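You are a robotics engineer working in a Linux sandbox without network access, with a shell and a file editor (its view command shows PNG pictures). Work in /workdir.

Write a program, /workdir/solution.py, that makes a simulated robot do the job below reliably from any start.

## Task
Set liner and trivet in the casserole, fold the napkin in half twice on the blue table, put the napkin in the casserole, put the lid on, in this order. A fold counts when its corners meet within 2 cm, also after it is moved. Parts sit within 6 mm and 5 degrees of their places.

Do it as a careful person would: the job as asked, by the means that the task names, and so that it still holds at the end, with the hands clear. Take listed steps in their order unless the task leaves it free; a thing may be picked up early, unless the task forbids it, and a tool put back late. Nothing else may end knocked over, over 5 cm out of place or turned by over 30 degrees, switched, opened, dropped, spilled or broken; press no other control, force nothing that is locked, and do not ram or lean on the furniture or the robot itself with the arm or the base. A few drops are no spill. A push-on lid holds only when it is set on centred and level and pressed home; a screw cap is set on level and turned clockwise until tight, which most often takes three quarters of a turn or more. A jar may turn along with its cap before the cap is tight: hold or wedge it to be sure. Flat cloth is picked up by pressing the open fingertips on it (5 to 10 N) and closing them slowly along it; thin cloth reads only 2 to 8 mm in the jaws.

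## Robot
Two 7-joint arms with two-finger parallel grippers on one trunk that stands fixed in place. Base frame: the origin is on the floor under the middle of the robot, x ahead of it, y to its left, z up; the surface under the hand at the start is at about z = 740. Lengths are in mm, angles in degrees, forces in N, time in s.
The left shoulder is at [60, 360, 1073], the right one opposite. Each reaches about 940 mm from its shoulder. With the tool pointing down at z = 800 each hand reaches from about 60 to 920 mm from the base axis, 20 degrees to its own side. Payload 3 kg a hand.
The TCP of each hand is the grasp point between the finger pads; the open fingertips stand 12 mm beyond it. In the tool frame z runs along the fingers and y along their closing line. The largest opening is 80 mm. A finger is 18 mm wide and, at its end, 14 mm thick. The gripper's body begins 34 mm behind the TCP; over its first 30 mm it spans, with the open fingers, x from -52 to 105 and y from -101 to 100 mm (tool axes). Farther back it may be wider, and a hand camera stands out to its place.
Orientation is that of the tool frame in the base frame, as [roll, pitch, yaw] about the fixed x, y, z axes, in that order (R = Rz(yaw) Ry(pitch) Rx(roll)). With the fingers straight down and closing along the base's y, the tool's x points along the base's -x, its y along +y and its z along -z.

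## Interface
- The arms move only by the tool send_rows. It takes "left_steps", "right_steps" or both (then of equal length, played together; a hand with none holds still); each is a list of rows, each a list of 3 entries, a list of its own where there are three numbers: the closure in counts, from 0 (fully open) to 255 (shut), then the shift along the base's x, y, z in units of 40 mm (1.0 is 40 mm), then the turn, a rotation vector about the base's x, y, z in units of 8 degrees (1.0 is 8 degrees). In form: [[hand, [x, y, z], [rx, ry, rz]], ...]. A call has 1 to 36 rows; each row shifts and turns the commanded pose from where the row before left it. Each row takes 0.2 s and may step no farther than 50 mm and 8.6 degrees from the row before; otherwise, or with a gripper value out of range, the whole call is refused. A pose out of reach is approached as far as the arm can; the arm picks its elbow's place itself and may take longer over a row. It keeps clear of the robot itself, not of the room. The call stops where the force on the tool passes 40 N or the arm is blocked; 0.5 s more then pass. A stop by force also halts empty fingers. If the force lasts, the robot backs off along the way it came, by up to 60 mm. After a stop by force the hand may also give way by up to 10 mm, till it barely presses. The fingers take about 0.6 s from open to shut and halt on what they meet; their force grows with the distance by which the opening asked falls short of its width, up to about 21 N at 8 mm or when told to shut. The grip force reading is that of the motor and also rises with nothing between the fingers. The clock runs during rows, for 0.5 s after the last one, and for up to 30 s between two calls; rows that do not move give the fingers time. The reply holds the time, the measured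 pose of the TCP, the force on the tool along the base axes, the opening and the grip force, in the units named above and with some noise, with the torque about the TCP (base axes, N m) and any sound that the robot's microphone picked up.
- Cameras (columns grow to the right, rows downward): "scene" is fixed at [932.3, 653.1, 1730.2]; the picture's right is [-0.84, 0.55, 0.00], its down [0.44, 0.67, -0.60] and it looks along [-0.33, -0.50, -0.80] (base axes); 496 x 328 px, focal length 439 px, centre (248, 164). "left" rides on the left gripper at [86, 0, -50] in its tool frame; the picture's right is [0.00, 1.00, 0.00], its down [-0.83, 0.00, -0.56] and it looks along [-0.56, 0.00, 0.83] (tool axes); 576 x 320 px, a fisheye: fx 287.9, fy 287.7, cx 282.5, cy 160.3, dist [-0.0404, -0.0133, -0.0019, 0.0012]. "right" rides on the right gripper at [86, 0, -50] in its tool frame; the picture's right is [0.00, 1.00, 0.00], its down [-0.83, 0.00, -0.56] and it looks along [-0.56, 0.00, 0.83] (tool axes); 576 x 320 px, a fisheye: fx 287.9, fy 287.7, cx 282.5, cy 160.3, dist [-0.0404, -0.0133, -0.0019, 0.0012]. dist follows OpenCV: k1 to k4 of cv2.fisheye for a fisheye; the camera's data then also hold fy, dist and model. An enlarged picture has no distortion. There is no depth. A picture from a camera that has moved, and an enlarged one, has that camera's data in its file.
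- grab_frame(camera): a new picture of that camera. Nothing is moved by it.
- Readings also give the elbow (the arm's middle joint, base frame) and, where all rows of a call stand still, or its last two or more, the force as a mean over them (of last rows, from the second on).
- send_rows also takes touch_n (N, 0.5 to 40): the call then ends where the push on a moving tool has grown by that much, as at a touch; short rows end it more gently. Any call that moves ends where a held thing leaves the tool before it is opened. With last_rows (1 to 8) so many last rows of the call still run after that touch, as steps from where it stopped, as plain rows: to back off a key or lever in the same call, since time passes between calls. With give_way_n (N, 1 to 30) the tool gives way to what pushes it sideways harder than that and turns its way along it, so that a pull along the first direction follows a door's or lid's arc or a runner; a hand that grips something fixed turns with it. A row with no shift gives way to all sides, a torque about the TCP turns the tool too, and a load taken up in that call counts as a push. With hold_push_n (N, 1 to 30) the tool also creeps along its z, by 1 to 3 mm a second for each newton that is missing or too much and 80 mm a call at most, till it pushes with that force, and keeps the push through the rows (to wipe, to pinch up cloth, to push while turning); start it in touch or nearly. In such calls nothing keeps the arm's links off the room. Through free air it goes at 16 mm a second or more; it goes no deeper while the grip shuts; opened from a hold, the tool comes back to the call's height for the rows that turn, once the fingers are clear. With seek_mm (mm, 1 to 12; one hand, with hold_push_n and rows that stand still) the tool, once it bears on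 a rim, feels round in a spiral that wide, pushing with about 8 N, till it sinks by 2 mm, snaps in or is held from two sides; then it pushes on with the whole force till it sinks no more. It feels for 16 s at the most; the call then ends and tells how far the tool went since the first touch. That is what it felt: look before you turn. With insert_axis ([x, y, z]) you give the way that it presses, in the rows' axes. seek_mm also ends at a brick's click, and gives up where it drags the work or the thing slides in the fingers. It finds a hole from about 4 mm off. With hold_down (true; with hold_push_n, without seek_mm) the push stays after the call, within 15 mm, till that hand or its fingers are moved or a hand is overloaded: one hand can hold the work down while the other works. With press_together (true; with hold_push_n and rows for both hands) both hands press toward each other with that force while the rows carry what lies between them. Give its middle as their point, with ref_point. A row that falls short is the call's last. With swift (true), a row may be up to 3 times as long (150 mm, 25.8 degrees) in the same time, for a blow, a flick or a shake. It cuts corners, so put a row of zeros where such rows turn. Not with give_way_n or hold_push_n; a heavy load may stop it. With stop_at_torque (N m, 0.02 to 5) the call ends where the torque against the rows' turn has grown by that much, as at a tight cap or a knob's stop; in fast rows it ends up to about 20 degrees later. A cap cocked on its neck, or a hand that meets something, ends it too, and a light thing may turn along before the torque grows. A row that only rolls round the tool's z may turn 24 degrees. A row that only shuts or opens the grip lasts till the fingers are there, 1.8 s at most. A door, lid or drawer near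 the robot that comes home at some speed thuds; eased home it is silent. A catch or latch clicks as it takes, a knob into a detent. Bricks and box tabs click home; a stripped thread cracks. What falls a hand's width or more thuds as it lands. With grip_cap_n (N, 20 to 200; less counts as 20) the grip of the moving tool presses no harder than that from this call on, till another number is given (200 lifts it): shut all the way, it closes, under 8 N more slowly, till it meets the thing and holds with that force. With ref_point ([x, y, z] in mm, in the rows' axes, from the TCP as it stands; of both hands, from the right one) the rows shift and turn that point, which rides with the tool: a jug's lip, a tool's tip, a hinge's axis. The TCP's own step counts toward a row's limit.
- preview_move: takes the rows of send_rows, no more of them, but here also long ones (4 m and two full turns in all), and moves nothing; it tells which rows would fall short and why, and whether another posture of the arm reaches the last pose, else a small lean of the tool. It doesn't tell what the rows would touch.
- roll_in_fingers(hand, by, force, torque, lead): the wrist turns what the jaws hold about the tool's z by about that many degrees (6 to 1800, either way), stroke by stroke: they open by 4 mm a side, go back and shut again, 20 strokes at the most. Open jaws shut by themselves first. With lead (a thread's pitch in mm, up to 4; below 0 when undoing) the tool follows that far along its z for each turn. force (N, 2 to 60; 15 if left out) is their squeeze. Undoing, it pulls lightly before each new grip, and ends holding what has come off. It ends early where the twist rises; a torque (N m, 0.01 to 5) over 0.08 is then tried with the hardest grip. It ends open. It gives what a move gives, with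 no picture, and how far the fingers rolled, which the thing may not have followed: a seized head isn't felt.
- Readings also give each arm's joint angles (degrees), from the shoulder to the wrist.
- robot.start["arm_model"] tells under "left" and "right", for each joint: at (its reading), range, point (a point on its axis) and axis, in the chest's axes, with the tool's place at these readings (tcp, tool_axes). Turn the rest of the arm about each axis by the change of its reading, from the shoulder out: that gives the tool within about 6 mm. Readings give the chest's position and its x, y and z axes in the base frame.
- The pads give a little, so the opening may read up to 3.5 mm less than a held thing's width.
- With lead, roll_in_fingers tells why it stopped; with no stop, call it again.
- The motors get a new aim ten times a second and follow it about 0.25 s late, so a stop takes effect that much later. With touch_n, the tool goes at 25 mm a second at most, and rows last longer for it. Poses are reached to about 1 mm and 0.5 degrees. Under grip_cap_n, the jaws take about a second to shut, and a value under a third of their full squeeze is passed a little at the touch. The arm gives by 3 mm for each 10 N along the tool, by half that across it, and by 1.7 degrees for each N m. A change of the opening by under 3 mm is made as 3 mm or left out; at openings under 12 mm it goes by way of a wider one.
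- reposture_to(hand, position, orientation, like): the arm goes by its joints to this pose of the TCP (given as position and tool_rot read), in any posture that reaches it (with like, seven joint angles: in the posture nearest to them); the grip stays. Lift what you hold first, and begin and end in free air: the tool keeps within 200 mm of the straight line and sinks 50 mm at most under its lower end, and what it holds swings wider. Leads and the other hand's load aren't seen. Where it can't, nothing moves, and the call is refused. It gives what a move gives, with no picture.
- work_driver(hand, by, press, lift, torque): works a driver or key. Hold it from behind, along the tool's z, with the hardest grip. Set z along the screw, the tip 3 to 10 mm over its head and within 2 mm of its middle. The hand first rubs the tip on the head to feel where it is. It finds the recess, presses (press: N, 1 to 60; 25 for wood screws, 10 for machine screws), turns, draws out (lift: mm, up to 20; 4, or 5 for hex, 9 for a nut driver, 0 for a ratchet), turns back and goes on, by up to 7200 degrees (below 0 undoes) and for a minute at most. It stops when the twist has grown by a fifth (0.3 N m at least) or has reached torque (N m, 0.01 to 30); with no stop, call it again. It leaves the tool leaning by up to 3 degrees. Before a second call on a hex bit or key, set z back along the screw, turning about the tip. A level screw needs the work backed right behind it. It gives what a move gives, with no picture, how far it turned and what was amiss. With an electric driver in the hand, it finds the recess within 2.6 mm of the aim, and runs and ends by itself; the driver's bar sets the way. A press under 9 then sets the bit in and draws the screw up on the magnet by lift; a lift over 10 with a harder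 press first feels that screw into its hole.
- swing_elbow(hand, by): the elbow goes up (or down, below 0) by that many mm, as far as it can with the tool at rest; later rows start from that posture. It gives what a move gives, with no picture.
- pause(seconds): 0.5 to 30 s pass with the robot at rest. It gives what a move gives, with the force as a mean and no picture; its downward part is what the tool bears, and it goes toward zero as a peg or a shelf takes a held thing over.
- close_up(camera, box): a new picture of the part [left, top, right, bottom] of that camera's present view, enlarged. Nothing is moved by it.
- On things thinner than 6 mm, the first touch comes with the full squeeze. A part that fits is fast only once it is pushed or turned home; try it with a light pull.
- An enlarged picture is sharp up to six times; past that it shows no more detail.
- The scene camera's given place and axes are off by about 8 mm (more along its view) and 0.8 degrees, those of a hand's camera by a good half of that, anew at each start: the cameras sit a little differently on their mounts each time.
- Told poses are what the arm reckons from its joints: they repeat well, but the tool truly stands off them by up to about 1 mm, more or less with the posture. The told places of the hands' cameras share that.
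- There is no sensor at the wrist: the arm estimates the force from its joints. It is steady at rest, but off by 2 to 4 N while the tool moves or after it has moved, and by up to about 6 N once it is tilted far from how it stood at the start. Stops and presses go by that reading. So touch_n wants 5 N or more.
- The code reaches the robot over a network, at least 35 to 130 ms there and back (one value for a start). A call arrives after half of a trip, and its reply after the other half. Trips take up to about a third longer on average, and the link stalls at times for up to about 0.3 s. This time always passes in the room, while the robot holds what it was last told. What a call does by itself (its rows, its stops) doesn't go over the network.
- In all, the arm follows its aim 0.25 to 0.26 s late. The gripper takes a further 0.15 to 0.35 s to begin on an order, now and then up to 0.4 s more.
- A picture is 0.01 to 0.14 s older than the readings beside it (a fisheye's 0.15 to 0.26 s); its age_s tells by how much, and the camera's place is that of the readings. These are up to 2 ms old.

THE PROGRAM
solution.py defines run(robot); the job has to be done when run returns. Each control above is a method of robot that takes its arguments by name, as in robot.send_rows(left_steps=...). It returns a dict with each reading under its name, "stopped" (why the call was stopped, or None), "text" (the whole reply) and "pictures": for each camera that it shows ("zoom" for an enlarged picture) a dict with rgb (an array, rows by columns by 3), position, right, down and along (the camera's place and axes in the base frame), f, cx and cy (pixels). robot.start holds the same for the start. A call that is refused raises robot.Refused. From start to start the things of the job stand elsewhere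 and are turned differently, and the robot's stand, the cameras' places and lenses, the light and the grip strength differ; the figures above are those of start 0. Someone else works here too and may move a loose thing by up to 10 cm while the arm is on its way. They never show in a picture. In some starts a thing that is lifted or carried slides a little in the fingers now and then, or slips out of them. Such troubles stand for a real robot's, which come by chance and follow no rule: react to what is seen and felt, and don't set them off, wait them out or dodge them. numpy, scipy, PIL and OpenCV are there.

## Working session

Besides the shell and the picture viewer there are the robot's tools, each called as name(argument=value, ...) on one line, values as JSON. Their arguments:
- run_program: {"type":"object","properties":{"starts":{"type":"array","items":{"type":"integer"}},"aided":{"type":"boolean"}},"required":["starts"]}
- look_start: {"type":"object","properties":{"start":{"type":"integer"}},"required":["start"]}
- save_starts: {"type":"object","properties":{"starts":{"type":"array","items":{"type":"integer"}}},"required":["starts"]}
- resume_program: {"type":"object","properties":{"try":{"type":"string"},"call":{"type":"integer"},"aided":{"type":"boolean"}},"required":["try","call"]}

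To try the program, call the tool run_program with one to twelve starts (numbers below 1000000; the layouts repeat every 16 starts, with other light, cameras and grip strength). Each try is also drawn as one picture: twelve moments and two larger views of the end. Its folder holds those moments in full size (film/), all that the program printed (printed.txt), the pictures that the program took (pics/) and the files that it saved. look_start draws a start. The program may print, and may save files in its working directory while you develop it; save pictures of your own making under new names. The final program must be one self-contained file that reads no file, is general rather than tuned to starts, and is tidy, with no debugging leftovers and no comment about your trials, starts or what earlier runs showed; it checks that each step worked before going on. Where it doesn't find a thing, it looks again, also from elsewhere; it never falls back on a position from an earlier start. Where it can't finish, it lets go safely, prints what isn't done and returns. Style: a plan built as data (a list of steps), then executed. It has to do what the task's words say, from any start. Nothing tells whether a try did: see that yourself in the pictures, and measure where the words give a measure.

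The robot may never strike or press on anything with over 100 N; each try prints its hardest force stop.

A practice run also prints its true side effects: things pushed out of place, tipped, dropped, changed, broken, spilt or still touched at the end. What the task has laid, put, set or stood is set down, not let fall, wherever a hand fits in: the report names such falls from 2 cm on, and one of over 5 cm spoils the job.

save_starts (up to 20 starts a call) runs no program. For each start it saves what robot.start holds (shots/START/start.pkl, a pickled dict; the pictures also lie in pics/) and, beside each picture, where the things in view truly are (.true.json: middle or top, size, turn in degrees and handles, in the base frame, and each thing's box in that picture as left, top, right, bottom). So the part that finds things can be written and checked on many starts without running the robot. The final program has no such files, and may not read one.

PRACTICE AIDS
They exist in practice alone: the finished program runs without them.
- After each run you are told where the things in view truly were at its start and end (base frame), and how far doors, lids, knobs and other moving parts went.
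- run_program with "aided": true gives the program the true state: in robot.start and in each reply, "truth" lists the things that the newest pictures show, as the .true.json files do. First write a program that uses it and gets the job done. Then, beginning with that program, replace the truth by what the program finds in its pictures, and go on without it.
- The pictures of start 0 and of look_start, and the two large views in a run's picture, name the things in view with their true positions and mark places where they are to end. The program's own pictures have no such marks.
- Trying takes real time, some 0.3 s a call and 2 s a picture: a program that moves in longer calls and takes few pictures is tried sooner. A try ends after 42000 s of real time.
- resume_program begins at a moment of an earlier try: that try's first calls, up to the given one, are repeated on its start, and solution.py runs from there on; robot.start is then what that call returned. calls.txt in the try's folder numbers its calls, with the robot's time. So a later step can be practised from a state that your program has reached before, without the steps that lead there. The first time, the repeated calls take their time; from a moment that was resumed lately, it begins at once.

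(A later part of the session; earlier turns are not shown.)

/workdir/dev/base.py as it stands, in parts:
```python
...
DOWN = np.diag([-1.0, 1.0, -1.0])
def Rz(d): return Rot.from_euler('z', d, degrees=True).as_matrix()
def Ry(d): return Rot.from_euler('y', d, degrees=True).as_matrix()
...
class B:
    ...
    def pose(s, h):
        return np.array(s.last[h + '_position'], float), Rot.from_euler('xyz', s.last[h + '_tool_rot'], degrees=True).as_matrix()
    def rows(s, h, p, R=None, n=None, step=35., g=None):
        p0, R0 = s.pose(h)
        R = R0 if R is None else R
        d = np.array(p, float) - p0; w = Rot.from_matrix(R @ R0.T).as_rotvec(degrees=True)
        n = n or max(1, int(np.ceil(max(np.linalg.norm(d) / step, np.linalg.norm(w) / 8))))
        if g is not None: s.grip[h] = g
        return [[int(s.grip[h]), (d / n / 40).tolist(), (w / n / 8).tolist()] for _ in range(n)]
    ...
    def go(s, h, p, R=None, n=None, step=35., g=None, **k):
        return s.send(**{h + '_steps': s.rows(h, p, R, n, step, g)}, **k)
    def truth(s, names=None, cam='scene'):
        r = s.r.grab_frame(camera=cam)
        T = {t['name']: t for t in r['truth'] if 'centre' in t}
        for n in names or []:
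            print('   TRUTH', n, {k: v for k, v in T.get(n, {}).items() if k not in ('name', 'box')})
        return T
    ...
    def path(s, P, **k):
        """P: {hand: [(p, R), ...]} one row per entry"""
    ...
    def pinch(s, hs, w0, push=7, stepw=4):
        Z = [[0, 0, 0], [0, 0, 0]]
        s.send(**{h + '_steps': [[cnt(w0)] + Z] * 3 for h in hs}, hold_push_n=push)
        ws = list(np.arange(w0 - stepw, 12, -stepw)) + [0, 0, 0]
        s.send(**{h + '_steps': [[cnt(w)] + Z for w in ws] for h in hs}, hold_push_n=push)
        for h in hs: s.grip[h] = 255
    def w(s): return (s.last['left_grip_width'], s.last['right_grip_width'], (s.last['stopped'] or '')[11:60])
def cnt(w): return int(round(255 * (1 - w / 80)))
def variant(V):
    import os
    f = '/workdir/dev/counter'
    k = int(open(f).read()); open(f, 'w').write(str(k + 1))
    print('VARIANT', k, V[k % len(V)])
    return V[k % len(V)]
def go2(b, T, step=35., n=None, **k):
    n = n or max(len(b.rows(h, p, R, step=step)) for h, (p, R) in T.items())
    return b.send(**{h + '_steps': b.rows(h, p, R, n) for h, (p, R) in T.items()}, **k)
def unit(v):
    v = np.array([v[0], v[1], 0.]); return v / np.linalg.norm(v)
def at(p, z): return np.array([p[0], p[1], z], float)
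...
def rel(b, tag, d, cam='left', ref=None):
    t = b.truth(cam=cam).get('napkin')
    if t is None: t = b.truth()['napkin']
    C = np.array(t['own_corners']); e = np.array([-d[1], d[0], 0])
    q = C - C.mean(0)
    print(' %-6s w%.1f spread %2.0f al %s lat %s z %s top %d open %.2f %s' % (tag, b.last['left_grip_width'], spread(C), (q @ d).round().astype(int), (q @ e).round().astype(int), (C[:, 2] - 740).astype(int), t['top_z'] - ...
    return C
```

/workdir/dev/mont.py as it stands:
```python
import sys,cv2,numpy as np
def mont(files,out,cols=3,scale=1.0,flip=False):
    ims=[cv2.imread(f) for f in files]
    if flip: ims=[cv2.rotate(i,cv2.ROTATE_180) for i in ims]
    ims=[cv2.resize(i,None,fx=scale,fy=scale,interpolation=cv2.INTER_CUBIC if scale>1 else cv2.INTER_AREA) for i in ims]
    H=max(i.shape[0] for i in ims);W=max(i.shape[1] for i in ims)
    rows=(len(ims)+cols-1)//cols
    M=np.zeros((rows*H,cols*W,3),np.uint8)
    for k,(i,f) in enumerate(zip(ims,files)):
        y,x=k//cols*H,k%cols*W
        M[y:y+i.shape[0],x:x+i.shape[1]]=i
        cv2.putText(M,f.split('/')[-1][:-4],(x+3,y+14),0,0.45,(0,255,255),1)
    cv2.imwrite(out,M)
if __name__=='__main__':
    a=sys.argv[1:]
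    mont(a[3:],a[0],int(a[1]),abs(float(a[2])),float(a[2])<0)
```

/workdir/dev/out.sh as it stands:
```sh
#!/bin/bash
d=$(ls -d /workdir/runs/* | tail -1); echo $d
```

run_program(starts=[12,28,44,60,76,92], aided=true)

```text
start 12: the program ran to its end; ended at 89 s after 45 calls; force stops 0; side effects: none; picture: runs/010_start12/film.png
truly, at the start (base frame, mm): casserole middle [582.0, -53.0, 768.0], turned -93.0 degrees; steel liner middle [595.0, -346.0, 767.0], turned -103.0 degrees; steel trivet middle [665.0, 528.0, 750.0], turned 135.0 degrees; napkin middle [494.0, 243.0, 741.0], its own corners [[365.0, 370.0, 741.0], [371.0, 112.0, 742.0], [623.0, 115.0, 743.0], [623.0, 373.0, 742.0]], 100% lying open; blue table top [700.0, 100.0, 740.0], turned -90.0 degrees; casserole top [582.0, -53.0, 756.0], turned -93.0 degrees; casserole lid middle [894.0, 166.0, 763.0], turned 124.0 degrees
truly, at the end (base frame, mm): casserole middle [582.0, -53.0, 768.0], turned -93.0 degrees; steel liner middle [595.0, -346.0, 767.0], turned -103.0 degrees; steel trivet middle [665.0, 528.0, 750.0], turned 135.0 degrees; napkin middle [512.0, 344.0, 745.0], its own corners [[443.0, 298.0, 741.0], [456.0, 280.0, 746.0], [455.0, 281.0, 741.0], [484.0, 280.0, 741.0]], 27% lying open; blue table top [700.0, 100.0, 740.0], turned -90.0 degrees; casserole top [582.0, -53.0, 756.0], turned -93.0 degrees; casserole lid middle [894.0, 166.0, 763.0], turned 124.0 degrees
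VARIANT 4 {'w': 70, 'push': 10, 'lat': -10}
ERR1 [ 1.  0. -3.] [4. 1. 0.]
 gathered [29. 28. 28. 27.] (2.5, 24.9, '')
 hang   w2.5 spread 41 al [ 4 -7 -1  5] lat [ 10   6   9 -25] z [22 20 22  0] top 150 open 0.08 
 laid   w2.5 spread 46 al [11 -6 -3 -3] lat [ 12   9  11 -31] z [1 5 1 0] top 30 open 0.24 
 free   w30.5 spread 46 al [12 -7 -4 -2] lat [ 13   8  10 -31] z [1 5 1 0] top 33 open 0.26 
 regrip w5.0 spread 47 al [13 -4 -4 -6] lat [ 12   7  11 -31] z [1 5 1 0] top 32 open 0.23 
 hang   w2.5 spread 40 al [11 -9 -4  1] lat [ 14   4   6 -23] z [35 33 33 23] top 158 open 0.07 
 laid   w2.5 spread 46 al [15 -5 -3 -6] lat [ 17   3   5 -24] z [1 6 1 0] top 38 open 0.23 
 free   w30.5 spread 45 al [13 -5 -4 -5] lat [ 16   4   5 -24] z [1 6 1 1] top 29 open 0.27

start 28: the program ran to its end; ended at 91 s after 45 calls; force stops 0; side effects: none; picture: runs/010_start28/film.png
truly, at the start (base frame, mm): casserole middle [582.0, -53.0, 768.0], turned -93.0 degrees; steel liner middle [595.0, -346.0, 767.0], turned -103.0 degrees; steel trivet middle [665.0, 528.0, 750.0], turned 135.0 degrees; napkin middle [494.0, 243.0, 741.0], its own corners [[365.0, 370.0, 741.0], [371.0, 111.0, 742.0], [623.0, 115.0, 743.0], [623.0, 373.0, 742.0]], 100% lying open; blue table top [700.0, 100.0, 740.0], turned -90.0 degrees; casserole top [582.0, -53.0, 756.0], turned -93.0 degrees; casserole lid middle [894.0, 166.0, 763.0], turned 124.0 degrees
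truly, at the end (base frame, mm): casserole middle [582.0, -53.0, 768.0], turned -93.0 degrees; steel liner middle [595.0, -346.0, 767.0], turned -103.0 degrees; steel trivet middle [665.0, 528.0, 750.0], turned 135.0 degrees; napkin middle [518.0, 343.0, 749.0], its own corners [[488.0, 289.0, 741.0], [457.0, 266.0, 744.0], [455.0, 271.0, 741.0], [516.0, 268.0, 742.0]], 26% lying open; blue table top [700.0, 100.0, 740.0], turned -90.0 degrees; casserole top [582.0, -53.0, 756.0], turned -93.0 degrees; casserole lid middle [894.0, 166.0, 763.0], turned 124.0 degrees
VARIANT 2 {'w': 80, 'push': 10, 'lat': 0}
ERR1 [ 2.  0. -3.] [4. 1. 0.]
 gathered [33. 35. 35. 32.] (5.8, 24.9, '')
 hang   w2.9 spread 48 al [10 -9 -5  4] lat [ -6  16  14 -24] z [24 34 32 12] top 159 open 0.10 
 laid   w2.9 spread 53 al [ 12  -2   0 -11] lat [ -9  20  20 -32] z [1 3 1 3] top 42 open 0.23 
 free   w29.8 spread 54 al [15 -5 -3 -7] lat [ -9  21  21 -33] z [1 4 1 2] top 41 open 0.25 
 regrip w5.1 spread 53 al [14 -3 -2 -9] lat [ -9  19  21 -32] z [1 4 1 2] top 40 open 0.23 
 hang   w2.9 spread 56 al [  3   2   8 -12] lat [-10  20  20 -31] z [39 35 35 27] top 165 open 0.10 
 laid   w2.9 spread 60 al [12 -3  0 -9] lat [-10  22  24 -35] z [1 4 1 3] top 44 open 0.22 
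 free   w29.8 spread 61 al [15 -7 -2 -6] lat [ -9  22  24 -37] z [1 4 1 2] top 51 open 0.26

start 44: the program ran to its end; ended at 85 s after 45 calls; force stops 0; side effects: none; picture: runs/010_start44/film.png
truly, at the start (base frame, mm): casserole middle [582.0, -53.0, 768.0], turned -93.0 degrees; steel liner middle [595.0, -346.0, 767.0], turned -103.0 degrees; steel trivet middle [665.0, 528.0, 750.0], turned 135.0 degrees; napkin middle [494.0, 243.0, 741.0], its own corners [[365.0, 370.0, 741.0], [371.0, 111.0, 742.0], [623.0, 115.0, 743.0], [623.0, 373.0, 742.0]], 100% lying open; blue table top [700.0, 100.0, 740.0], turned -90.0 degrees; casserole top [582.0, -53.0, 756.0], turned -93.0 degrees; casserole lid middle [894.0, 166.0, 763.0], turned 124.0 degrees
truly, at the end (base frame, mm): casserole middle [582.0, -53.0, 768.0], turned -93.0 degrees; steel liner middle [595.0, -346.0, 767.0], turned -103.0 degrees; steel trivet middle [665.0, 528.0, 750.0], turned 135.0 degrees; napkin middle [521.0, 332.0, 744.0], its own corners [[465.0, 283.0, 741.0], [462.0, 266.0, 747.0], [458.0, 269.0, 741.0], [480.0, 255.0, 742.0]], 27% lying open; blue table top [700.0, 100.0, 740.0], turned -90.0 degrees; casserole top [582.0, -53.0, 756.0], turned -93.0 degrees; casserole lid middle [894.0, 166.0, 763.0], turned 124.0 degrees
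VARIANT 3 {'w': 60, 'push': 14, 'lat': 0}
ERR1 [ 2. -1. -3.] [3. 1. 0.]
 gathered [29. 27. 28. 28.] (2.7, 24.9, '')
 hang   w2.7 spread 44 al [ 21 -22  -9  10] lat [-2  4  7 -8] z [18 18 20 10] top 156 open 0.08 
 laid   w2.7 spread 54 al [ 38 -16 -11 -11] lat [-1  1  5 -5] z [1 3 1 1] top 42 open 0.22 
 free   w29.6 spread 59 al [ 41 -17 -13 -11] lat [ 0  1  5 -6] z [2 4 1 1] top 23 open 0.25 
 regrip w7.0 spread 23 al [15 -7 -4 -4] lat [ 0  1  5 -6] z [3 3 1 1] top 31 open 0.23 
 hang   w2.5 spread 35 al [ 18 -15   3  -5] lat [-6  5 10 -9] z [25 23 27  7] top 152 open 0.07 
 laid   w2.5 spread 32 al [ 16  -4   2 -13] lat [  2   3   9 -13] z [1 7 1 2] top 33 open 0.24 
 free   w30.6 spread 32 al [ 15  -2   1 -13] lat [  1   4   8 -14] z [1 7 1 2] top 24 open 0.27

start 60: the program ran to its end; ended at 87 s after 45 calls; force stops 0; side effects: none; picture: runs/010_start60/film.png
truly, at the start (base frame, mm): casserole middle [582.0, -53.0, 768.0], turned -93.0 degrees; steel liner middle [595.0, -346.0, 767.0], turned -103.0 degrees; steel trivet middle [665.0, 528.0, 750.0], turned 135.0 degrees; napkin middle [494.0, 243.0, 741.0], its own corners [[365.0, 370.0, 741.0], [371.0, 111.0, 742.0], [623.0, 115.0, 743.0], [623.0, 373.0, 742.0]], 100% lying open; blue table top [700.0, 100.0, 740.0], turned -90.0 degrees; casserole top [582.0, -53.0, 756.0], turned -93.0 degrees; casserole lid middle [894.0, 166.0, 763.0], turned 124.0 degrees
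truly, at the end (base frame, mm): casserole middle [582.0, -53.0, 768.0], turned -93.0 degrees; steel liner middle [595.0, -346.0, 767.0], turned -103.0 degrees; steel trivet middle [665.0, 528.0, 750.0], turned 135.0 degrees; napkin middle [514.0, 334.0, 744.0], its own corners [[455.0, 276.0, 741.0], [451.0, 280.0, 746.0], [460.0, 265.0, 743.0], [461.0, 266.0, 742.0]], 27% lying open; blue table top [700.0, 100.0, 740.0], turned -90.0 degrees; casserole top [582.0, -53.0, 756.0], turned -93.0 degrees; casserole lid middle [894.0, 166.0, 763.0], turned 124.0 degrees
VARIANT 0 {'w': 60, 'push': 10, 'lat': 0}
ERR1 [ 2.  0. -3.] [ 2.  0. -1.]
 gathered [29. 27. 19. 19.] (2.3, 24.8, '')
 hang   w2.3 spread 27 al [16 -8 -8  0] lat [-1  5  0 -4] z [20 21  7  6] top 150 open 0.07 
 laid   w2.3 spread 28 al [ 15   4 -10  -9] lat [ 8  2 -3 -8] z [2 7 2 1] top 31 open 0.25 
 free   w30.4 spread 29 al [14  3 -9 -9] lat [ 8  3 -3 -9] z [2 7 2 1] top 25 open 0.28 
 regrip w4.0 spread 29 al [ 14   5 -10 -10] lat [ 8  3 -3 -8] z [1 7 2 1] top 30 open 0.23 
 hang   w2.8 spread 34 al [ 16 -10  -5   0] lat [-6  9 -2  0] z [17 33 17 17] top 153 open 0.08 
 laid   w2.8 spread 19 al [ 4  9 -7 -6] lat [ 2  5 -3 -3] z [1 7 2 2] top 33 open 0.24 
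 free   w29.8 spread 18 al [ 4  8 -7 -6] lat [ 2  6 -3 -4] z [1 6 3 2] top 23 open 0.27

start 76: the program ran to its end; ended at 89 s after 45 calls; force stops 0; side effects: none; picture: runs/010_start76/film.png
truly, at the start (base frame, mm): casserole middle [582.0, -53.0, 768.0], turned -93.0 degrees; steel liner middle [595.0, -346.0, 767.0], turned -103.0 degrees; steel trivet middle [665.0, 528.0, 750.0], turned 135.0 degrees; napkin middle [494.0, 243.0, 741.0], its own corners [[365.0, 370.0, 741.0], [371.0, 111.0, 742.0], [623.0, 115.0, 743.0], [623.0, 373.0, 742.0]], 100% lying open; blue table top [700.0, 100.0, 740.0], turned -90.0 degrees; casserole top [582.0, -53.0, 756.0], turned -93.0 degrees; casserole lid middle [894.0, 166.0, 763.0], turned 124.0 degrees
truly, at the end (base frame, mm): casserole middle [582.0, -53.0, 768.0], turned -93.0 degrees; steel liner middle [595.0, -346.0, 767.0], turned -103.0 degrees; steel trivet middle [665.0, 528.0, 750.0], turned 135.0 degrees; napkin middle [517.0, 348.0, 744.0], its own corners [[448.0, 297.0, 742.0], [464.0, 285.0, 748.0], [471.0, 272.0, 741.0], [470.0, 274.0, 741.0]], 27% lying open; blue table top [700.0, 100.0, 740.0], turned -90.0 degrees; casserole top [582.0, -53.0, 756.0], turned -93.0 degrees; casserole lid middle [894.0, 166.0, 763.0], turned 124.0 degrees
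VARIANT 1 {'w': 70, 'push': 10, 'lat': 0}
ERR1 [ 1. -1. -3.] [4. 1. 0.]
 gathered [43. 26. 25. 32.] (5.8, 24.9, '')
 hang   w2.3 spread 47 al [ 23 -24  -6   6] lat [ 0  4 -3 -1] z [30 24  7 18] top 152 open 0.08 
 laid   w2.6 spread 39 al [ 21  -5 -15   0] lat [10 -3 -6 -2] z [1 6 1 1] top 34 open 0.24 
 free   w30.4 spread 38 al [ 20  -5 -15   0] lat [10 -2 -5 -2] z [2 6 1 1] top 27 open 0.27 
 regrip w7.5 spread 37 al [ 18  -2 -15  -2] lat [11 -2 -5 -3] z [1 6 1 1] top 29 open 0.23 
 hang   w2.6 spread 34 al [ 16 -12  -3  -2] lat [16 -5 -6 -4] z [34 36 17 18] top 157 open 0.08 
 laid   w2.6 spread 35 al [ 16   2 -10  -8] lat [16 -3 -7 -5] z [2 7 1 1] top 39 open 0.22 
 free   w29.6 spread 34 al [ 15   3 -10  -8] lat [15 -1 -8 -7] z [2 8 1 1] top 28 open 0.27

start 92: the program ran to its end; ended at 89 s after 45 calls; force stops 0; side effects: none; picture: runs/010_start92/film.png
truly, at the start (base frame, mm): casserole middle [582.0, -53.0, 768.0], turned -93.0 degrees; steel liner middle [595.0, -346.0, 767.0], turned -103.0 degrees; steel trivet middle [665.0, 528.0, 750.0], turned 135.0 degrees; napkin middle [494.0, 243.0, 741.0], its own corners [[365.0, 370.0, 741.0], [371.0, 111.0, 742.0], [623.0, 115.0, 743.0], [623.0, 373.0, 742.0]], 100% lying open; blue table top [700.0, 100.0, 740.0], turned -90.0 degrees; casserole top [582.0, -53.0, 756.0], turned -93.0 degrees; casserole lid middle [894.0, 166.0, 763.0], turned 124.0 degrees
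truly, at the end (base frame, mm): casserole middle [582.0, -53.0, 768.0], turned -93.0 degrees; steel liner middle [595.0, -346.0, 767.0], turned -103.0 degrees; steel trivet middle [665.0, 528.0, 750.0], turned 135.0 degrees; napkin middle [524.0, 335.0, 746.0], its own corners [[464.0, 299.0, 741.0], [462.0, 279.0, 747.0], [471.0, 264.0, 741.0], [482.0, 282.0, 741.0]], 25% lying open; blue table top [700.0, 100.0, 740.0], turned -90.0 degrees; casserole top [582.0, -53.0, 756.0], turned -93.0 degrees; casserole lid middle [894.0, 166.0, 763.0], turned 124.0 degrees
VARIANT 5 {'w': 70, 'push': 10, 'lat': 10}
ERR1 [ 2. -1. -3.] [ 2. -1. -1.]
 gathered [36. 22. 23. 33.] (7.2, 24.9, '')
 hang   w2.4 spread 29 al [  8 -15  -1   8] lat [  7   6  -2 -11] z [12 10  1  1] top 149 open 0.08 
 laid   w2.4 spread 29 al [ 12  -5 -12   5] lat [ 11   7  -2 -16] z [2 7 1 0] top 29 open 0.24 
 free   w30.3 spread 29 al [ 11  -3 -12   4] lat [ 11   7  -1 -17] z [2 7 1 0] top 21 open 0.26 
 regrip w7.2 spread 29 al [ 12  -2 -12   2] lat [ 12   4   0 -16] z [2 7 1 0] top 28 open 0.23 
 hang   w2.7 spread 50 al [ 21 -22  -1   2] lat [ -4  16  -1 -11] z [19 34 16 30] top 155 open 0.08 
 laid   w2.7 spread 41 al [ 20  -4 -19   2] lat [  9   7  -4 -12] z [1 5 1 1] top 36 open 0.22 
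 free   w29.7 spread 36 al [ 18  -2 -17   1] lat [  5   8  -1 -12] z [1 7 1 1] top 29 open 0.25
```

```bash
cd /workdir; python3 dev/mont.py dev/m.png 4 -0.85 $(for s in 12 44 60 92; do ls runs/010_start$s/pics/*.png | grep -v -e 000_ -e scene | head -4; done)
```

```text
(no output)
```

View /workdir/dev/m.png

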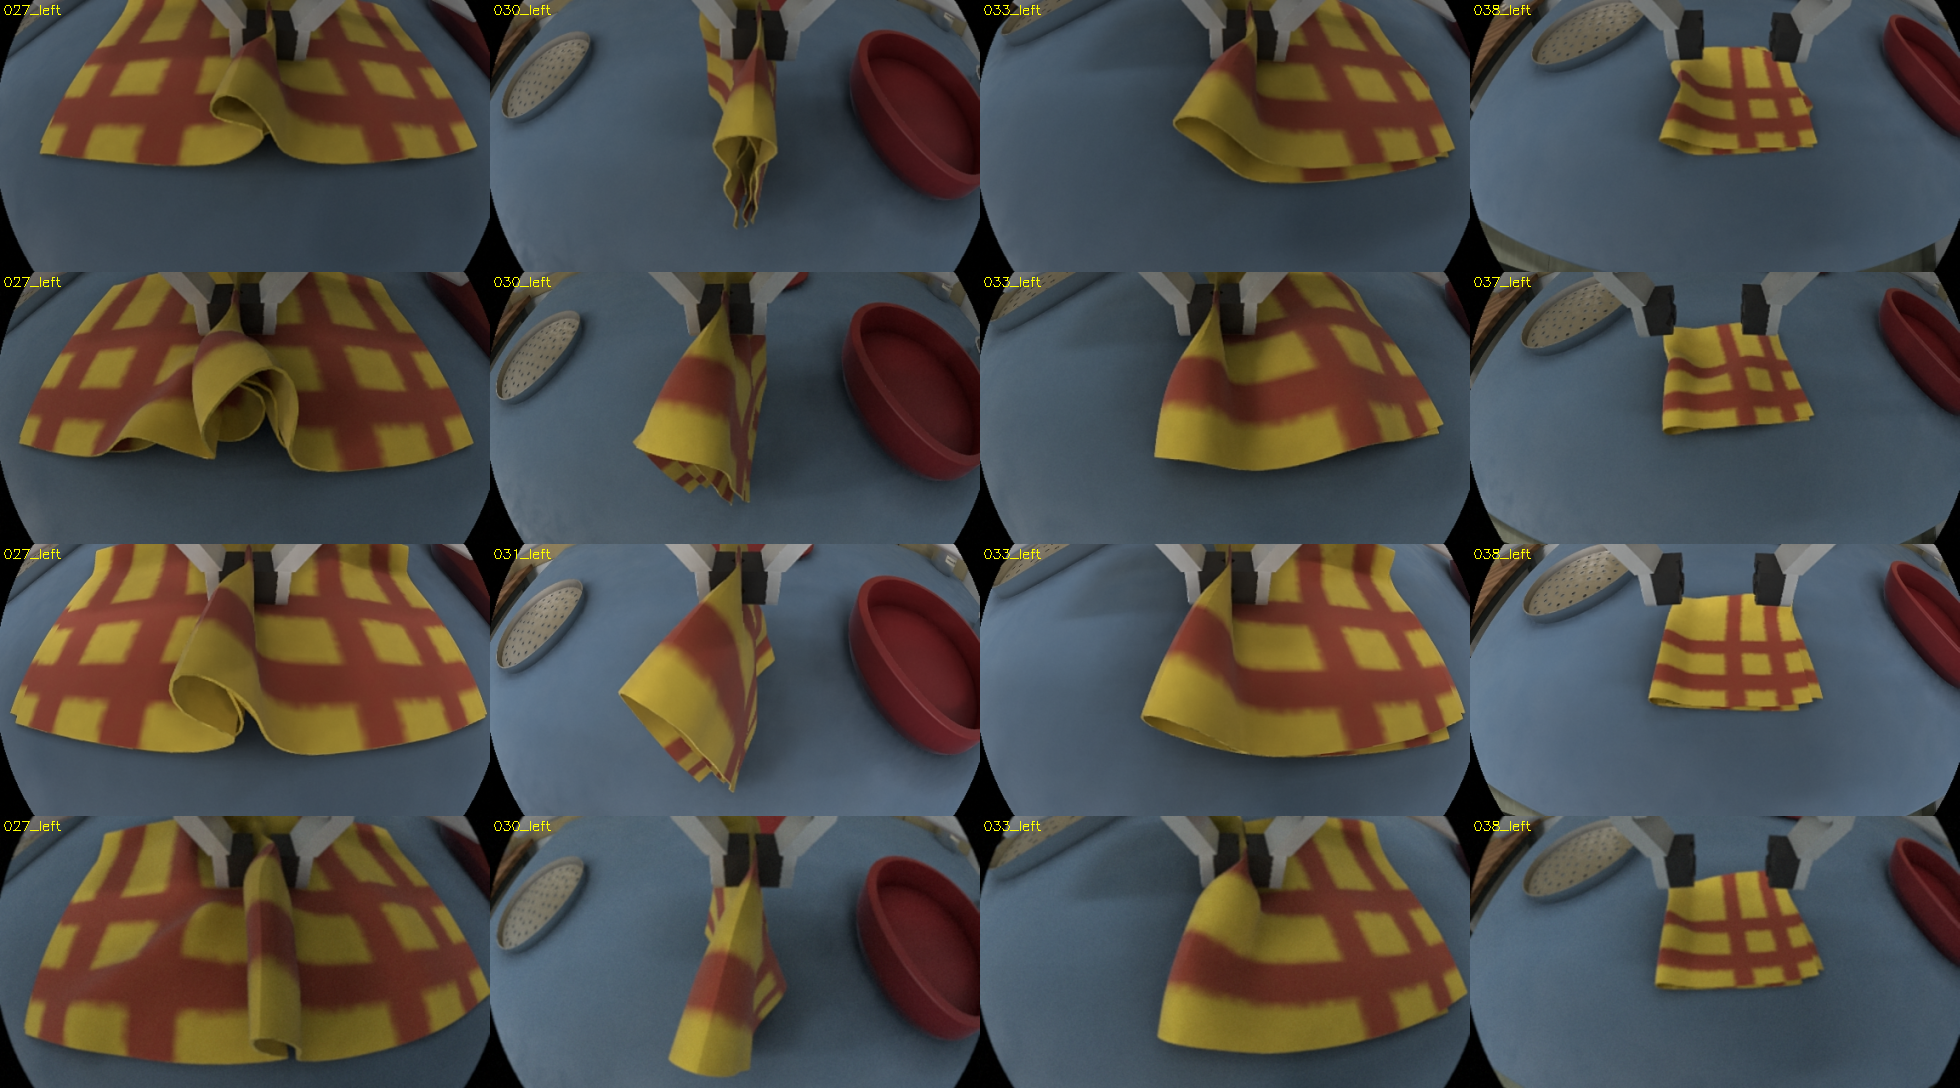

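```bash
cd /workdir; cat >> dev/base.py <<'E'
def pair(c, th, sep, z, lean=0, leans=None):
    """th: direction of (left - right), degrees"""
    e = np.array([np.cos(np.radians(th)), np.sin(np.radians(th)), 0])
    ll, lr = leans or (lean, lean)
    return {'left': (at(c, z) + e * sep / 2, Rz(th - 180) @ Ry(-ll) @ DOWN), 'right': (at(c, z) - e * sep / 2, Rz(th) @ Ry(-lr) @ DOWN)}
E
cat dev/base.py > solution.py; cat >> solution.py <<'E'
def run(robot):
    b = B(robot); b.verbose = False
    c = (540, 230)
    go2(b, pair(c, 90, 260, 880))
    T = pair(c, 90, 60, 880)
    r = robot.preview_move(**{h + '_steps': b.rows(h, p, R, 10) for h, (p, R) in T.items()})
    print(r)
    for th in (90, 115, 135, 65, 45, 20):
        for lean in (0, 12, 22):
            go2(b, pair(c, th, 240, 880, lean))
            out = []
            for sep in (170, 130, 110, 90, 70):
                T = pair(c, th, sep, 880, lean)
                r = go2(b, T, step=10)
                err = [np.linalg.norm(b.pose(h)[0] - T[h][0]) for h in T]
                out.append('%d:%.0f/%.0f%s' % (sep, *err, '!' if r['stopped'] else ''))
                if max(err) > 4 or r['stopped']:
                    out.append(str(r['stopped'])[:90] + ' '.join(k[:100] for k in r if len(k) > 45 and 'joints allow' not in k)); break
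            print(th, lean, *out)
            if th == 90 and lean == 12: robot.grab_frame(camera='scene')
            go2(b, pair(c, th, 240, 880, lean))
E
```

```text
(no output)
```

run_program(starts=[12], aided=true)

```text
start 12: the program ran to its end; ended at 139 s after 120 calls; force stops 0; side effects: none; picture: runs/011_start12/film.png
truly, at the start (base frame, mm): casserole middle [582.0, -53.0, 768.0], turned -93.0 degrees; steel liner middle [595.0, -346.0, 767.0], turned -103.0 degrees; steel trivet middle [665.0, 528.0, 750.0], turned 135.0 degrees; napkin middle [494.0, 243.0, 741.0], its own corners [[365.0, 370.0, 741.0], [371.0, 112.0, 742.0], [623.0, 115.0, 743.0], [623.0, 373.0, 742.0]], 100% lying open; blue table top [700.0, 100.0, 740.0], turned -90.0 degrees; casserole top [582.0, -53.0, 756.0], turned -93.0 degrees; casserole lid middle [894.0, 166.0, 763.0], turned 124.0 degrees
truly, at the end (base frame, mm): casserole middle [582.0, -53.0, 768.0], turned -93.0 degrees; steel liner middle [595.0, -346.0, 767.0], turned -103.0 degrees; steel trivet middle [665.0, 528.0, 750.0], turned 135.0 degrees; napkin middle [494.0, 243.0, 741.0], its own corners [[365.0, 370.0, 741.0], [371.0, 112.0, 742.0], [623.0, 115.0, 743.0], [623.0, 373.0, 742.0]], 100% lying open; blue table top [700.0, 100.0, 740.0], turned -90.0 degrees; casserole top [582.0, -53.0, 756.0], turned -93.0 degrees; casserole lid middle [894.0, 166.0, 763.0], turned 124.0 degrees
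{'stopped': None, 'text': 'every row is in reach', 'every row is in reach': '', 'truth': [{'name': 'casserole', 'centre': [582.0, -53.0, 768.0], 'size': [248.0, 248.0, 56.0], 'yaw': -93.0, 'tilt': 0, 'foot_top_z': [740.0, 796.0]}, {'name': 'steel liner', 'centre': [595.0, -346.0, 767.0], 'size': [232.0, 232.0, 54.0], 'yaw': -103.0, 'tilt': 0, 'foot_top_z': [740.0, 794.0], 'handles': [[489.0, -321.0, 780.0]]}, {'name': 'steel trivet', 'centre': [665.0, 528.0, 750.0], 'size': [210.0, 210.0, 20.0], 'yaw': 135.0, 'tilt': 0, 'foot_top_z': [740.0, 760.0], 'handles': [[737.0, 602.0, 754.0]]}, {'name': 'napkin', 'centre': [494.0, 243.0, 741.0], 'corners': [[623.0, 115.0, 743.0], [623.0, 373.0, 742.0], [365.0, 370.0, 741.0], [371.0, 112.0, 742.0]], 'top_z': 747.0, 'own_corners': [[365.0, 370.0, 741.0], [371.0, 112.0, 742.0], [623.0, 115.0, 743.0], [623.0, 373.0, 742.0]], 'lies_open': 1.0}, {'name': 'blue table', 'top': [700.0, 100.0, 740.0], 'size': [1280.0, 700.0], 'yaw': -90.0}, {'name': 'casserole', 'top': [582.0, -53.0, 756.0], 'size': [160.0, 160.0], 'yaw': -93.0}, {'name': 'casserole lid', 'centre': [894.0, 166.0, 763.0], 'size': [240.0, 240.0, 46.0], 'yaw': 124.0, 'tilt': 0, 'foot_top_z': [740.0, 786.0], 'handles': [[894.0, 166.0, 778.0]]}], 'pictures': {}}
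90 0 170:0/1 130:0/1 110:0/0 90:10/10! stopped in row 1 (left hand): the arm was blocked (arm near the other arm); the commanded 
90 12 170:1/1 130:1/1 110:1/1 90:1/1 70:6/6 None
90 22 170:1/1 130:1/1 110:1/1 90:1/1 70:1/1
115 0 170:1/0 130:0/1 110:1/1 90:6/7 None
115 12 170:1/1 130:1/1 110:0/1 90:1/1 70:5/6 None
115 22 170:1/1 130:1/1 110:1/1 90:1/1 70:1/1
135 0 170:0/1 130:1/1 110:1/0 90:10/10! stopped in row 1 (left hand): the arm was blocked (arm near the other arm); the commanded 
135 12 170:1/1 130:1/1 110:1/1 90:1/1 70:3/9 None
135 22 170:1/0 130:1/0 110:0/0 90:0/0 70:1/1
65 0 170:1/1 130:1/1 110:1/1 90:9/4 None
65 12 170:1/1 130:1/1 110:0/0 90:1/1 70:7/4 None
65 22 170:1/1 130:1/1 110:1/1 90:0/1 70:0/1
45 0 170:1/1 130:1/0 110:0/0 90:8/5 None
45 12 170:1/0 130:1/1 110:1/1 90:1/1 70:7/4 None
45 22 170:1/1 130:1/1 110:1/0 90:0/1 70:1/1
20 0 170:13/14! stopped in row 4 (left hand): the arm was blocked (arm near the other arm); the commanded 
20 12 170:1/0 130:1/0 110:0/1 90:1/1 70:11/10! stopped in row 2 (left hand): the arm was blocked (arm near the other arm); the commanded 
20 22 170:1/1 130:1/0 110:1/1 90:1/1 70:0/1
```

```bash
cd /workdir; cut -c1-900 $(dev/out.sh)/printed.txt | head -3
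```

```text
{'stopped': None, 'text': 'every row is in reach', 'every row is in reach': '', 'truth': [{'name': 'casserole', 'centre': [582.0, -53.0, 768.0], 'size': [248.0, 248.0, 56.0], 'yaw': -93.0, 'tilt': 0, 'foot_top_z': [740.0, 796.0]}, {'name': 'steel liner', 'centre': [595.0, -346.0, 767.0], 'size': [232.0, 232.0, 54.0], 'yaw': -103.0, 'tilt': 0, 'foot_top_z': [740.0, 794.0], 'handles': [[489.0, -321.0, 780.0]]}, {'name': 'steel trivet', 'centre': [665.0, 528.0, 750.0], 'size': [210.0, 210.0, 20.0], 'yaw': 135.0, 'tilt': 0, 'foot_top_z': [740.0, 760.0], 'handles': [[737.0, 602.0, 754.0]]}, {'name': 'napkin', 'centre': [494.0, 243.0, 741.0], 'corners': [[623.0, 115.0, 743.0], [623.0, 373.0, 742.0], [365.0, 370.0, 741.0], [371.0, 112.0, 742.0]], 'top_z': 747.0, 'own_corners': [[365.0, 370.0, 741.0], [371.0, 112.0, 742.0], [623.0, 115.0, 743.0], [623.0, 373.0, 742.0]], 'lies_open': 1.0}, {'name
90 0 170:0/1 130:0/1 110:0/0 90:10/10! stopped in row 1 (left hand): the arm was blocked (arm near the other arm); the commanded 
90 12 170:1/1 130:1/1 110:1/1 90:1/1 70:6/6 None
```

```bash
cd /workdir; cat >> dev/base.py <<'E'
def vec(th): return np.array([np.cos(np.radians(th)), np.sin(np.radians(th)), 0])
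def ang(v): return np.degrees(np.arctan2(v[1], v[0]))
def pgo(b, keys, **k):
    """keys: list of pair() arguments, one per row"""
    T = [pair(*a) for a in keys]
    return b.path({h: [t[h] for t in T] for h in ('left', 'right')}, **k)
def plin(b, a0, a1, n, **k):
    return pgo(b, [tuple(np.array(x0, float) * (1 - s) + np.array(x1, float) * s for x0, x1 in zip(a0, a1)) for s in np.linspace(0, 1, n + 1)[1:]], **k)
def ppinch(b, c, th, sep, lean, w, push, zhi=772):
    for h in b.grip: b.grip[h] = cnt(w)
    go2(b, pair(c, th, sep + 40, 850, lean))
    go2(b, pair(c, th, sep, 800, lean))
    go2(b, pair(c, th, sep, zhi, lean))
    for h, (p, R) in pair(c, th, sep, 745, lean).items(): b.go(h, p, R, touch_n=5)
    b.pinch(['left', 'right'], w, push)
    return np.mean([b.pose(h)[0][2] for h in b.grip])
def play(b, c, th, sep, lean, z0, end, th2, sgn, run, lift=125, low=5, slack=2, tag=None, wo=28):
    c = at(c, 0); end = at(end, 0); d = vec(th2 - 90) * sgn
    plin(b, (c, th, sep - slack, z0 + 5, lean), (c, th, sep - slack, z0 + lift, lean), 12)
    plin(b, (c, th, sep - slack, z0 + lift, lean), (end - d * run, th2, sep - slack, z0 + lift, lean), 14)
    if tag: rel(b, 'hang', d, tag); print('   w', b.w())
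    plin(b, (end - d * run, th2, sep - slack, z0 + lift, lean), (end, th2, sep - slack, z0 + low, lean), 20)
    if tag: rel(b, 'laid', d, tag)
    for h in b.grip: b.grip[h] = cnt(wo)
    pgo(b, [(end, th2, sep - slack, z0 + low, lean)] * 3)
    plin(b, (end, th2, sep, z0 + low, lean), (end + d * 10, th2, sep, z0 + 50, lean), 5)
    go2(b, pair(end - d * 50, th2, sep + 120, 870, lean))
    if tag: rel(b, 'free', d, tag)
E
echo 0 > dev/counter
cat dev/base.py > solution.py; cat >> solution.py <<'E'
def run(robot):
    b = B(robot); b.verbose = False
    v = variant([dict(w=60, push=10, sep=100, lean=8), dict(w=50, push=10, sep=100, lean=8), dict(w=42, push=10, sep=100, lean=8), dict(w=50, push=10, sep=110, lean=0)])
    C = np.array(b.truth()['napkin']['own_corners'])
    c = C.mean(0); th = ang(C[3] + C[0] - C[2] - C[1])
    z = ppinch(b, c, th, 170, 0, 44, 7)
    play(b, c, th, 170, 0, z, np.array([530, 250, 0]) + vec(-45) * 45, 45, 1, 160, slack=4)
    C = np.array(b.truth(cam='left')['napkin']['own_corners'])
    print('ERR1', C[2] - C[1], C[3] - C[0])
    e = unit(C[3] + C[0] - C[2] - C[1]); d = np.array([e[1], -e[0], 0])
    c = C.mean(0) + d * 64; th = ang(e) + 90
    z = ppinch(b, c, th, v['sep'], v['lean'], v['w'], v['push'])
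    C2 = np.array(b.truth(cam='left')['napkin']['own_corners']); robot.grab_frame(camera='right')
    print(' gathered', np.abs((C2 - C) @ e).round(), b.w(), z)
    end = np.array([580, 230, 0])
    play(b, c, th, v['sep'], v['lean'], z, end, 100, 1, 150, tag='left')
    c = end + vec(10) * 5
    z = ppinch(b, c, 100, v['sep'], v['lean'], 50, 7, 782)
    rel(b, 'regrip', vec(10)); print('   w', b.w(), z)
    play(b, c, 100, v['sep'], v['lean'], z, end, 100, 1, 115, tag='left')
E
```

```text
(no output)
```

run_program(starts=[12,28,44,60], aided=true)

```text
start 12: the program ran to its end; ended at 101 s after 50 calls; force stops 0; side effects: none; picture: runs/012_start12/film.png
truly, at the start (base frame, mm): casserole middle [582.0, -53.0, 768.0], turned -93.0 degrees; steel liner middle [595.0, -346.0, 767.0], turned -103.0 degrees; steel trivet middle [665.0, 528.0, 750.0], turned 135.0 degrees; napkin middle [494.0, 243.0, 741.0], its own corners [[365.0, 370.0, 741.0], [371.0, 112.0, 742.0], [623.0, 115.0, 743.0], [623.0, 373.0, 742.0]], 100% lying open; blue table top [700.0, 100.0, 740.0], turned -90.0 degrees; casserole top [582.0, -53.0, 756.0], turned -93.0 degrees; casserole lid middle [894.0, 166.0, 763.0], turned 124.0 degrees
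truly, at the end (base frame, mm): casserole middle [582.0, -53.0, 768.0], turned -93.0 degrees; steel liner middle [595.0, -346.0, 767.0], turned -103.0 degrees; steel trivet middle [665.0, 528.0, 750.0], turned 135.0 degrees; napkin middle [539.0, 232.0, 745.0], its own corners [[481.0, 296.0, 742.0], [471.0, 274.0, 747.0], [461.0, 266.0, 741.0], [481.0, 293.0, 744.0]], 25% lying open; blue table top [700.0, 100.0, 740.0], turned -90.0 degrees; casserole lid middle [894.0, 166.0, 763.0], turned 124.0 degrees
VARIANT 0 {'w': 60, 'push': 10, 'sep': 100, 'lean': 8}
ERR1 [ 1. -3. -3.] [ 2. -3. -1.]
 gathered [29. 28. 23. 29.] (3.1, 2.8, '') 754.85
 hang   w3.1 spread 30 al [ 12 -12  -8   8] lat [  4   3 -10   3] z [26 26 10 26] top 152 open 0.06 
   w (3.1, 2.5, '')
 laid   w3.1 spread 25 al [  9  -2 -13   6] lat [ 5  2 -9  2] z [1 7 1 2] top 34 open 0.23 
 free   w28.0 spread 25 al [  9  -2 -13   6] lat [ 5  1 -8  2] z [1 7 1 2] top 15 open 0.27 
 regrip w4.2 spread 26 al [  9   0 -14   5] lat [ 5  0 -7  2] z [1 6 1 2] top 30 open 0.20 
   w (4.2, 3.9, '') 755.6500000000001
 hang   w4.2 spread 34 al [11 -7 -5  1] lat [ 13  -6 -13   6] z [42 43 27 44] top 153 open 0.07 
   w (4.2, 2.5, '')
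 laid   w4.2 spread 37 al [ 10  -3 -16  10] lat [ 12  -8 -14   9] z [2 6 1 4] top 33 open 0.22 
 free   w28.0 spread 36 al [ 10  -4 -15   9] lat [ 12  -8 -14   9] z [2 7 1 4] top 29 open 0.25

start 28: the program ran to its end; ended at 101 s after 50 calls; force stops 0; side effects: none; picture: runs/012_start28/film.png
truly, at the start (base frame, mm): casserole middle [582.0, -53.0, 768.0], turned -93.0 degrees; steel liner middle [595.0, -346.0, 767.0], turned -103.0 degrees; steel trivet middle [665.0, 528.0, 750.0], turned 135.0 degrees; napkin middle [494.0, 243.0, 741.0], its own corners [[365.0, 370.0, 741.0], [371.0, 111.0, 742.0], [623.0, 115.0, 743.0], [623.0, 373.0, 742.0]], 100% lying open; blue table top [700.0, 100.0, 740.0], turned -90.0 degrees; casserole top [582.0, -53.0, 756.0], turned -93.0 degrees; casserole lid middle [894.0, 166.0, 763.0], turned 124.0 degrees
truly, at the end (base frame, mm): casserole middle [582.0, -53.0, 768.0], turned -93.0 degrees; steel liner middle [595.0, -346.0, 767.0], turned -103.0 degrees; steel trivet middle [665.0, 528.0, 750.0], turned 135.0 degrees; napkin middle [542.0, 222.0, 746.0], its own corners [[494.0, 283.0, 741.0], [464.0, 267.0, 745.0], [472.0, 270.0, 741.0], [482.0, 273.0, 741.0]], 25% lying open; blue table top [700.0, 100.0, 740.0], turned -90.0 degrees; casserole top [582.0, -53.0, 756.0], turned -93.0 degrees; casserole lid middle [894.0, 166.0, 763.0], turned 124.0 degrees
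VARIANT 1 {'w': 50, 'push': 10, 'sep': 100, 'lean': 8}
ERR1 [ 1. -2. -3.] [ 2. -3. -1.]
 gathered [23. 23. 23. 20.] (5.2, 4.0, '') 754.6500000000001
 hang   w2.5 spread 39 al [ 23 -16 -13   6] lat [ 0  2  4 -6] z [14 14 10  9] top 143 open 0.08 
   w (2.5, 2.5, '')
 laid   w2.5 spread 21 al [13 -5 -6 -2] lat [ -3   6   7 -10] z [1 5 1 1] top 25 open 0.26 
 free   w27.6 spread 22 al [13 -7 -7  0] lat [-2  5  6 -9] z [1 5 1 1] top 23 open 0.27 
 regrip w5.5 spread 23 al [ 10   5 -11  -3] lat [ -2  10   3 -11] z [1 5 1 1] top 25 open 0.24 
   w (5.5, 2.7, '') 755.1
 hang   w2.5 spread 20 al [ 6 -4 -1 -1] lat [ 6  7 -7 -6] z [22 27 13 12] top 149 open 0.06 
   w (2.5, 2.7, '')
 laid   w2.5 spread 22 al [13 -6 -7  0] lat [ 5  2 -4 -3] z [1 7 1 1] top 30 open 0.22 
 free   w27.6 spread 34 al [ 17 -15  -6   4] lat [ 7 -4 -2 -1] z [1 5 1 1] top 37 open 0.25

start 44: the program ran to its end; ended at 97 s after 50 calls; force stops 0; side effects: none; picture: runs/012_start44/film.png
truly, at the start (base frame, mm): casserole middle [582.0, -53.0, 768.0], turned -93.0 degrees; steel liner middle [595.0, -346.0, 767.0], turned -103.0 degrees; steel trivet middle [665.0, 528.0, 750.0], turned 135.0 degrees; napkin middle [494.0, 243.0, 741.0], its own corners [[365.0, 370.0, 741.0], [371.0, 111.0, 742.0], [623.0, 115.0, 743.0], [623.0, 373.0, 742.0]], 100% lying open; blue table top [700.0, 100.0, 740.0], turned -90.0 degrees; casserole top [582.0, -53.0, 756.0], turned -93.0 degrees; casserole lid middle [894.0, 166.0, 763.0], turned 124.0 degrees
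truly, at the end (base frame, mm): casserole middle [512.0, -114.0, 768.0], turned -93.0 degrees; steel liner middle [595.0, -346.0, 767.0], turned -103.0 degrees; steel trivet middle [665.0, 528.0, 750.0], turned 135.0 degrees; napkin middle [554.0, 224.0, 747.0], its own corners [[508.0, 274.0, 741.0], [466.0, 270.0, 744.0], [470.0, 270.0, 741.0], [495.0, 255.0, 740.0]], 27% lying open; blue table top [700.0, 100.0, 740.0], turned -90.0 degrees; casserole top [512.0, -114.0, 756.0], turned -93.0 degrees; casserole lid middle [894.0, 166.0, 763.0], turned 124.0 degrees
VARIANT 3 {'w': 50, 'push': 10, 'sep': 110, 'lean': 0}
ERR1 [ 1.  0. -3.] [ 3. -2.  0.]
 gathered [25. 21. 20. 20.] (3.0, 2.3, '') 753.9
 hang   w2.9 spread 27 al [15 -9 -5 -1] lat [  3   7   2 -12] z [24 16 10  9] top 142 open 0.07 
   w (2.9, 2.3, '')
 laid   w2.9 spread 34 al [22 -9 -8 -5] lat [  6   5   2 -13] z [1 4 1 1] top 27 open 0.24 
 free   w27.9 spread 37 al [ 25 -12  -9  -5] lat [  6   5   4 -14] z [1 4 1 1] top 25 open 0.27 
 regrip w3.0 spread 36 al [24 -8 -9 -6] lat [  5   6   4 -15] z [1 4 1 1] top 33 open 0.23 
   w (3.0, 7.2, '') 757.05
 hang   w3.0 spread 28 al [ 5 -9 -4  8] lat [  4   7   4 -15] z [40 28 21 21] top 156 open 0.07 
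   w (3.0, 2.7, '')
 laid   w3.0 spread 40 al [ 23 -17 -13   7] lat [  5   4   4 -13] z [1 5 1 0] top 36 open 0.23 
 free   w27.9 spread 42 al [ 24 -18 -14   8] lat [  3   6   5 -14] z [1 4 1 0] top 40 open 0.27

start 60: the program ran to its end; ended at 114 s after 50 calls; force stops 0; side effects: none; picture: runs/012_start60/film.png
truly, at the start (base frame, mm): casserole middle [582.0, -53.0, 768.0], turned -93.0 degrees; steel liner middle [595.0, -346.0, 767.0], turned -103.0 degrees; steel trivet middle [665.0, 528.0, 750.0], turned 135.0 degrees; napkin middle [494.0, 243.0, 741.0], its own corners [[365.0, 370.0, 741.0], [371.0, 111.0, 742.0], [623.0, 115.0, 743.0], [623.0, 373.0, 742.0]], 100% lying open; blue table top [700.0, 100.0, 740.0], turned -90.0 degrees; casserole top [582.0, -53.0, 756.0], turned -93.0 degrees; casserole lid middle [894.0, 166.0, 763.0], turned 124.0 degrees
truly, at the end (base frame, mm): casserole middle [582.0, -53.0, 768.0], turned -93.0 degrees; steel liner middle [595.0, -346.0, 767.0], turned -103.0 degrees; steel trivet middle [665.0, 528.0, 750.0], turned 135.0 degrees; napkin middle [536.0, 230.0, 745.0], its own corners [[485.0, 287.0, 741.0], [463.0, 280.0, 746.0], [456.0, 274.0, 741.0], [463.0, 273.0, 741.0]], 26% lying open; blue table top [700.0, 100.0, 740.0], turned -90.0 degrees; casserole lid middle [894.0, 166.0, 763.0], turned 124.0 degrees
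VARIANT 2 {'w': 42, 'push': 10, 'sep': 100, 'lean': 8}
ERR1 [ 1. -1. -3.] [ 3. -2.  0.]
 gathered [18. 18. 19. 18.] (2.8, 4.4, '') 754.7
 hang   w2.8 spread 29 al [ 19 -10  -5  -3] lat [ 2  0 -1  0] z [14 12 10 10] top 140 open 0.06 
   w (2.8, 4.1, '')
 laid   w2.8 spread 21 al [14 -6 -5 -3] lat [ 3  0  0 -3] z [1 7 1 1] top 21 open 0.25 
 free   w27.8 spread 24 al [15 -7 -7 -1] lat [ 4 -2  0 -1] z [1 7 1 1] top 24 open 0.26 
 regrip w4.6 spread 24 al [14 -2 -9 -3] lat [ 5 -1 -2 -2] z [1 7 1 1] top 25 open 0.22 
   w (4.6, 4.6, '') 755.4000000000001
 hang   w2.6 spread 22 al [ 4 -6  1  1] lat [ 2  5 -3 -4] z [24 31 14 13] top 149 open 0.06 
   w (2.6, 4.6, '')
 laid   w2.6 spread 28 al [ 17   1 -10  -7] lat [ 4  3 -2 -6] z [1 7 1 1] top 29 open 0.25 
 free   w27.6 spread 32 al [ 19  -3 -11  -5] lat [ 5  2 -3 -5] z [1 6 1 1] top 34 open 0.26
```

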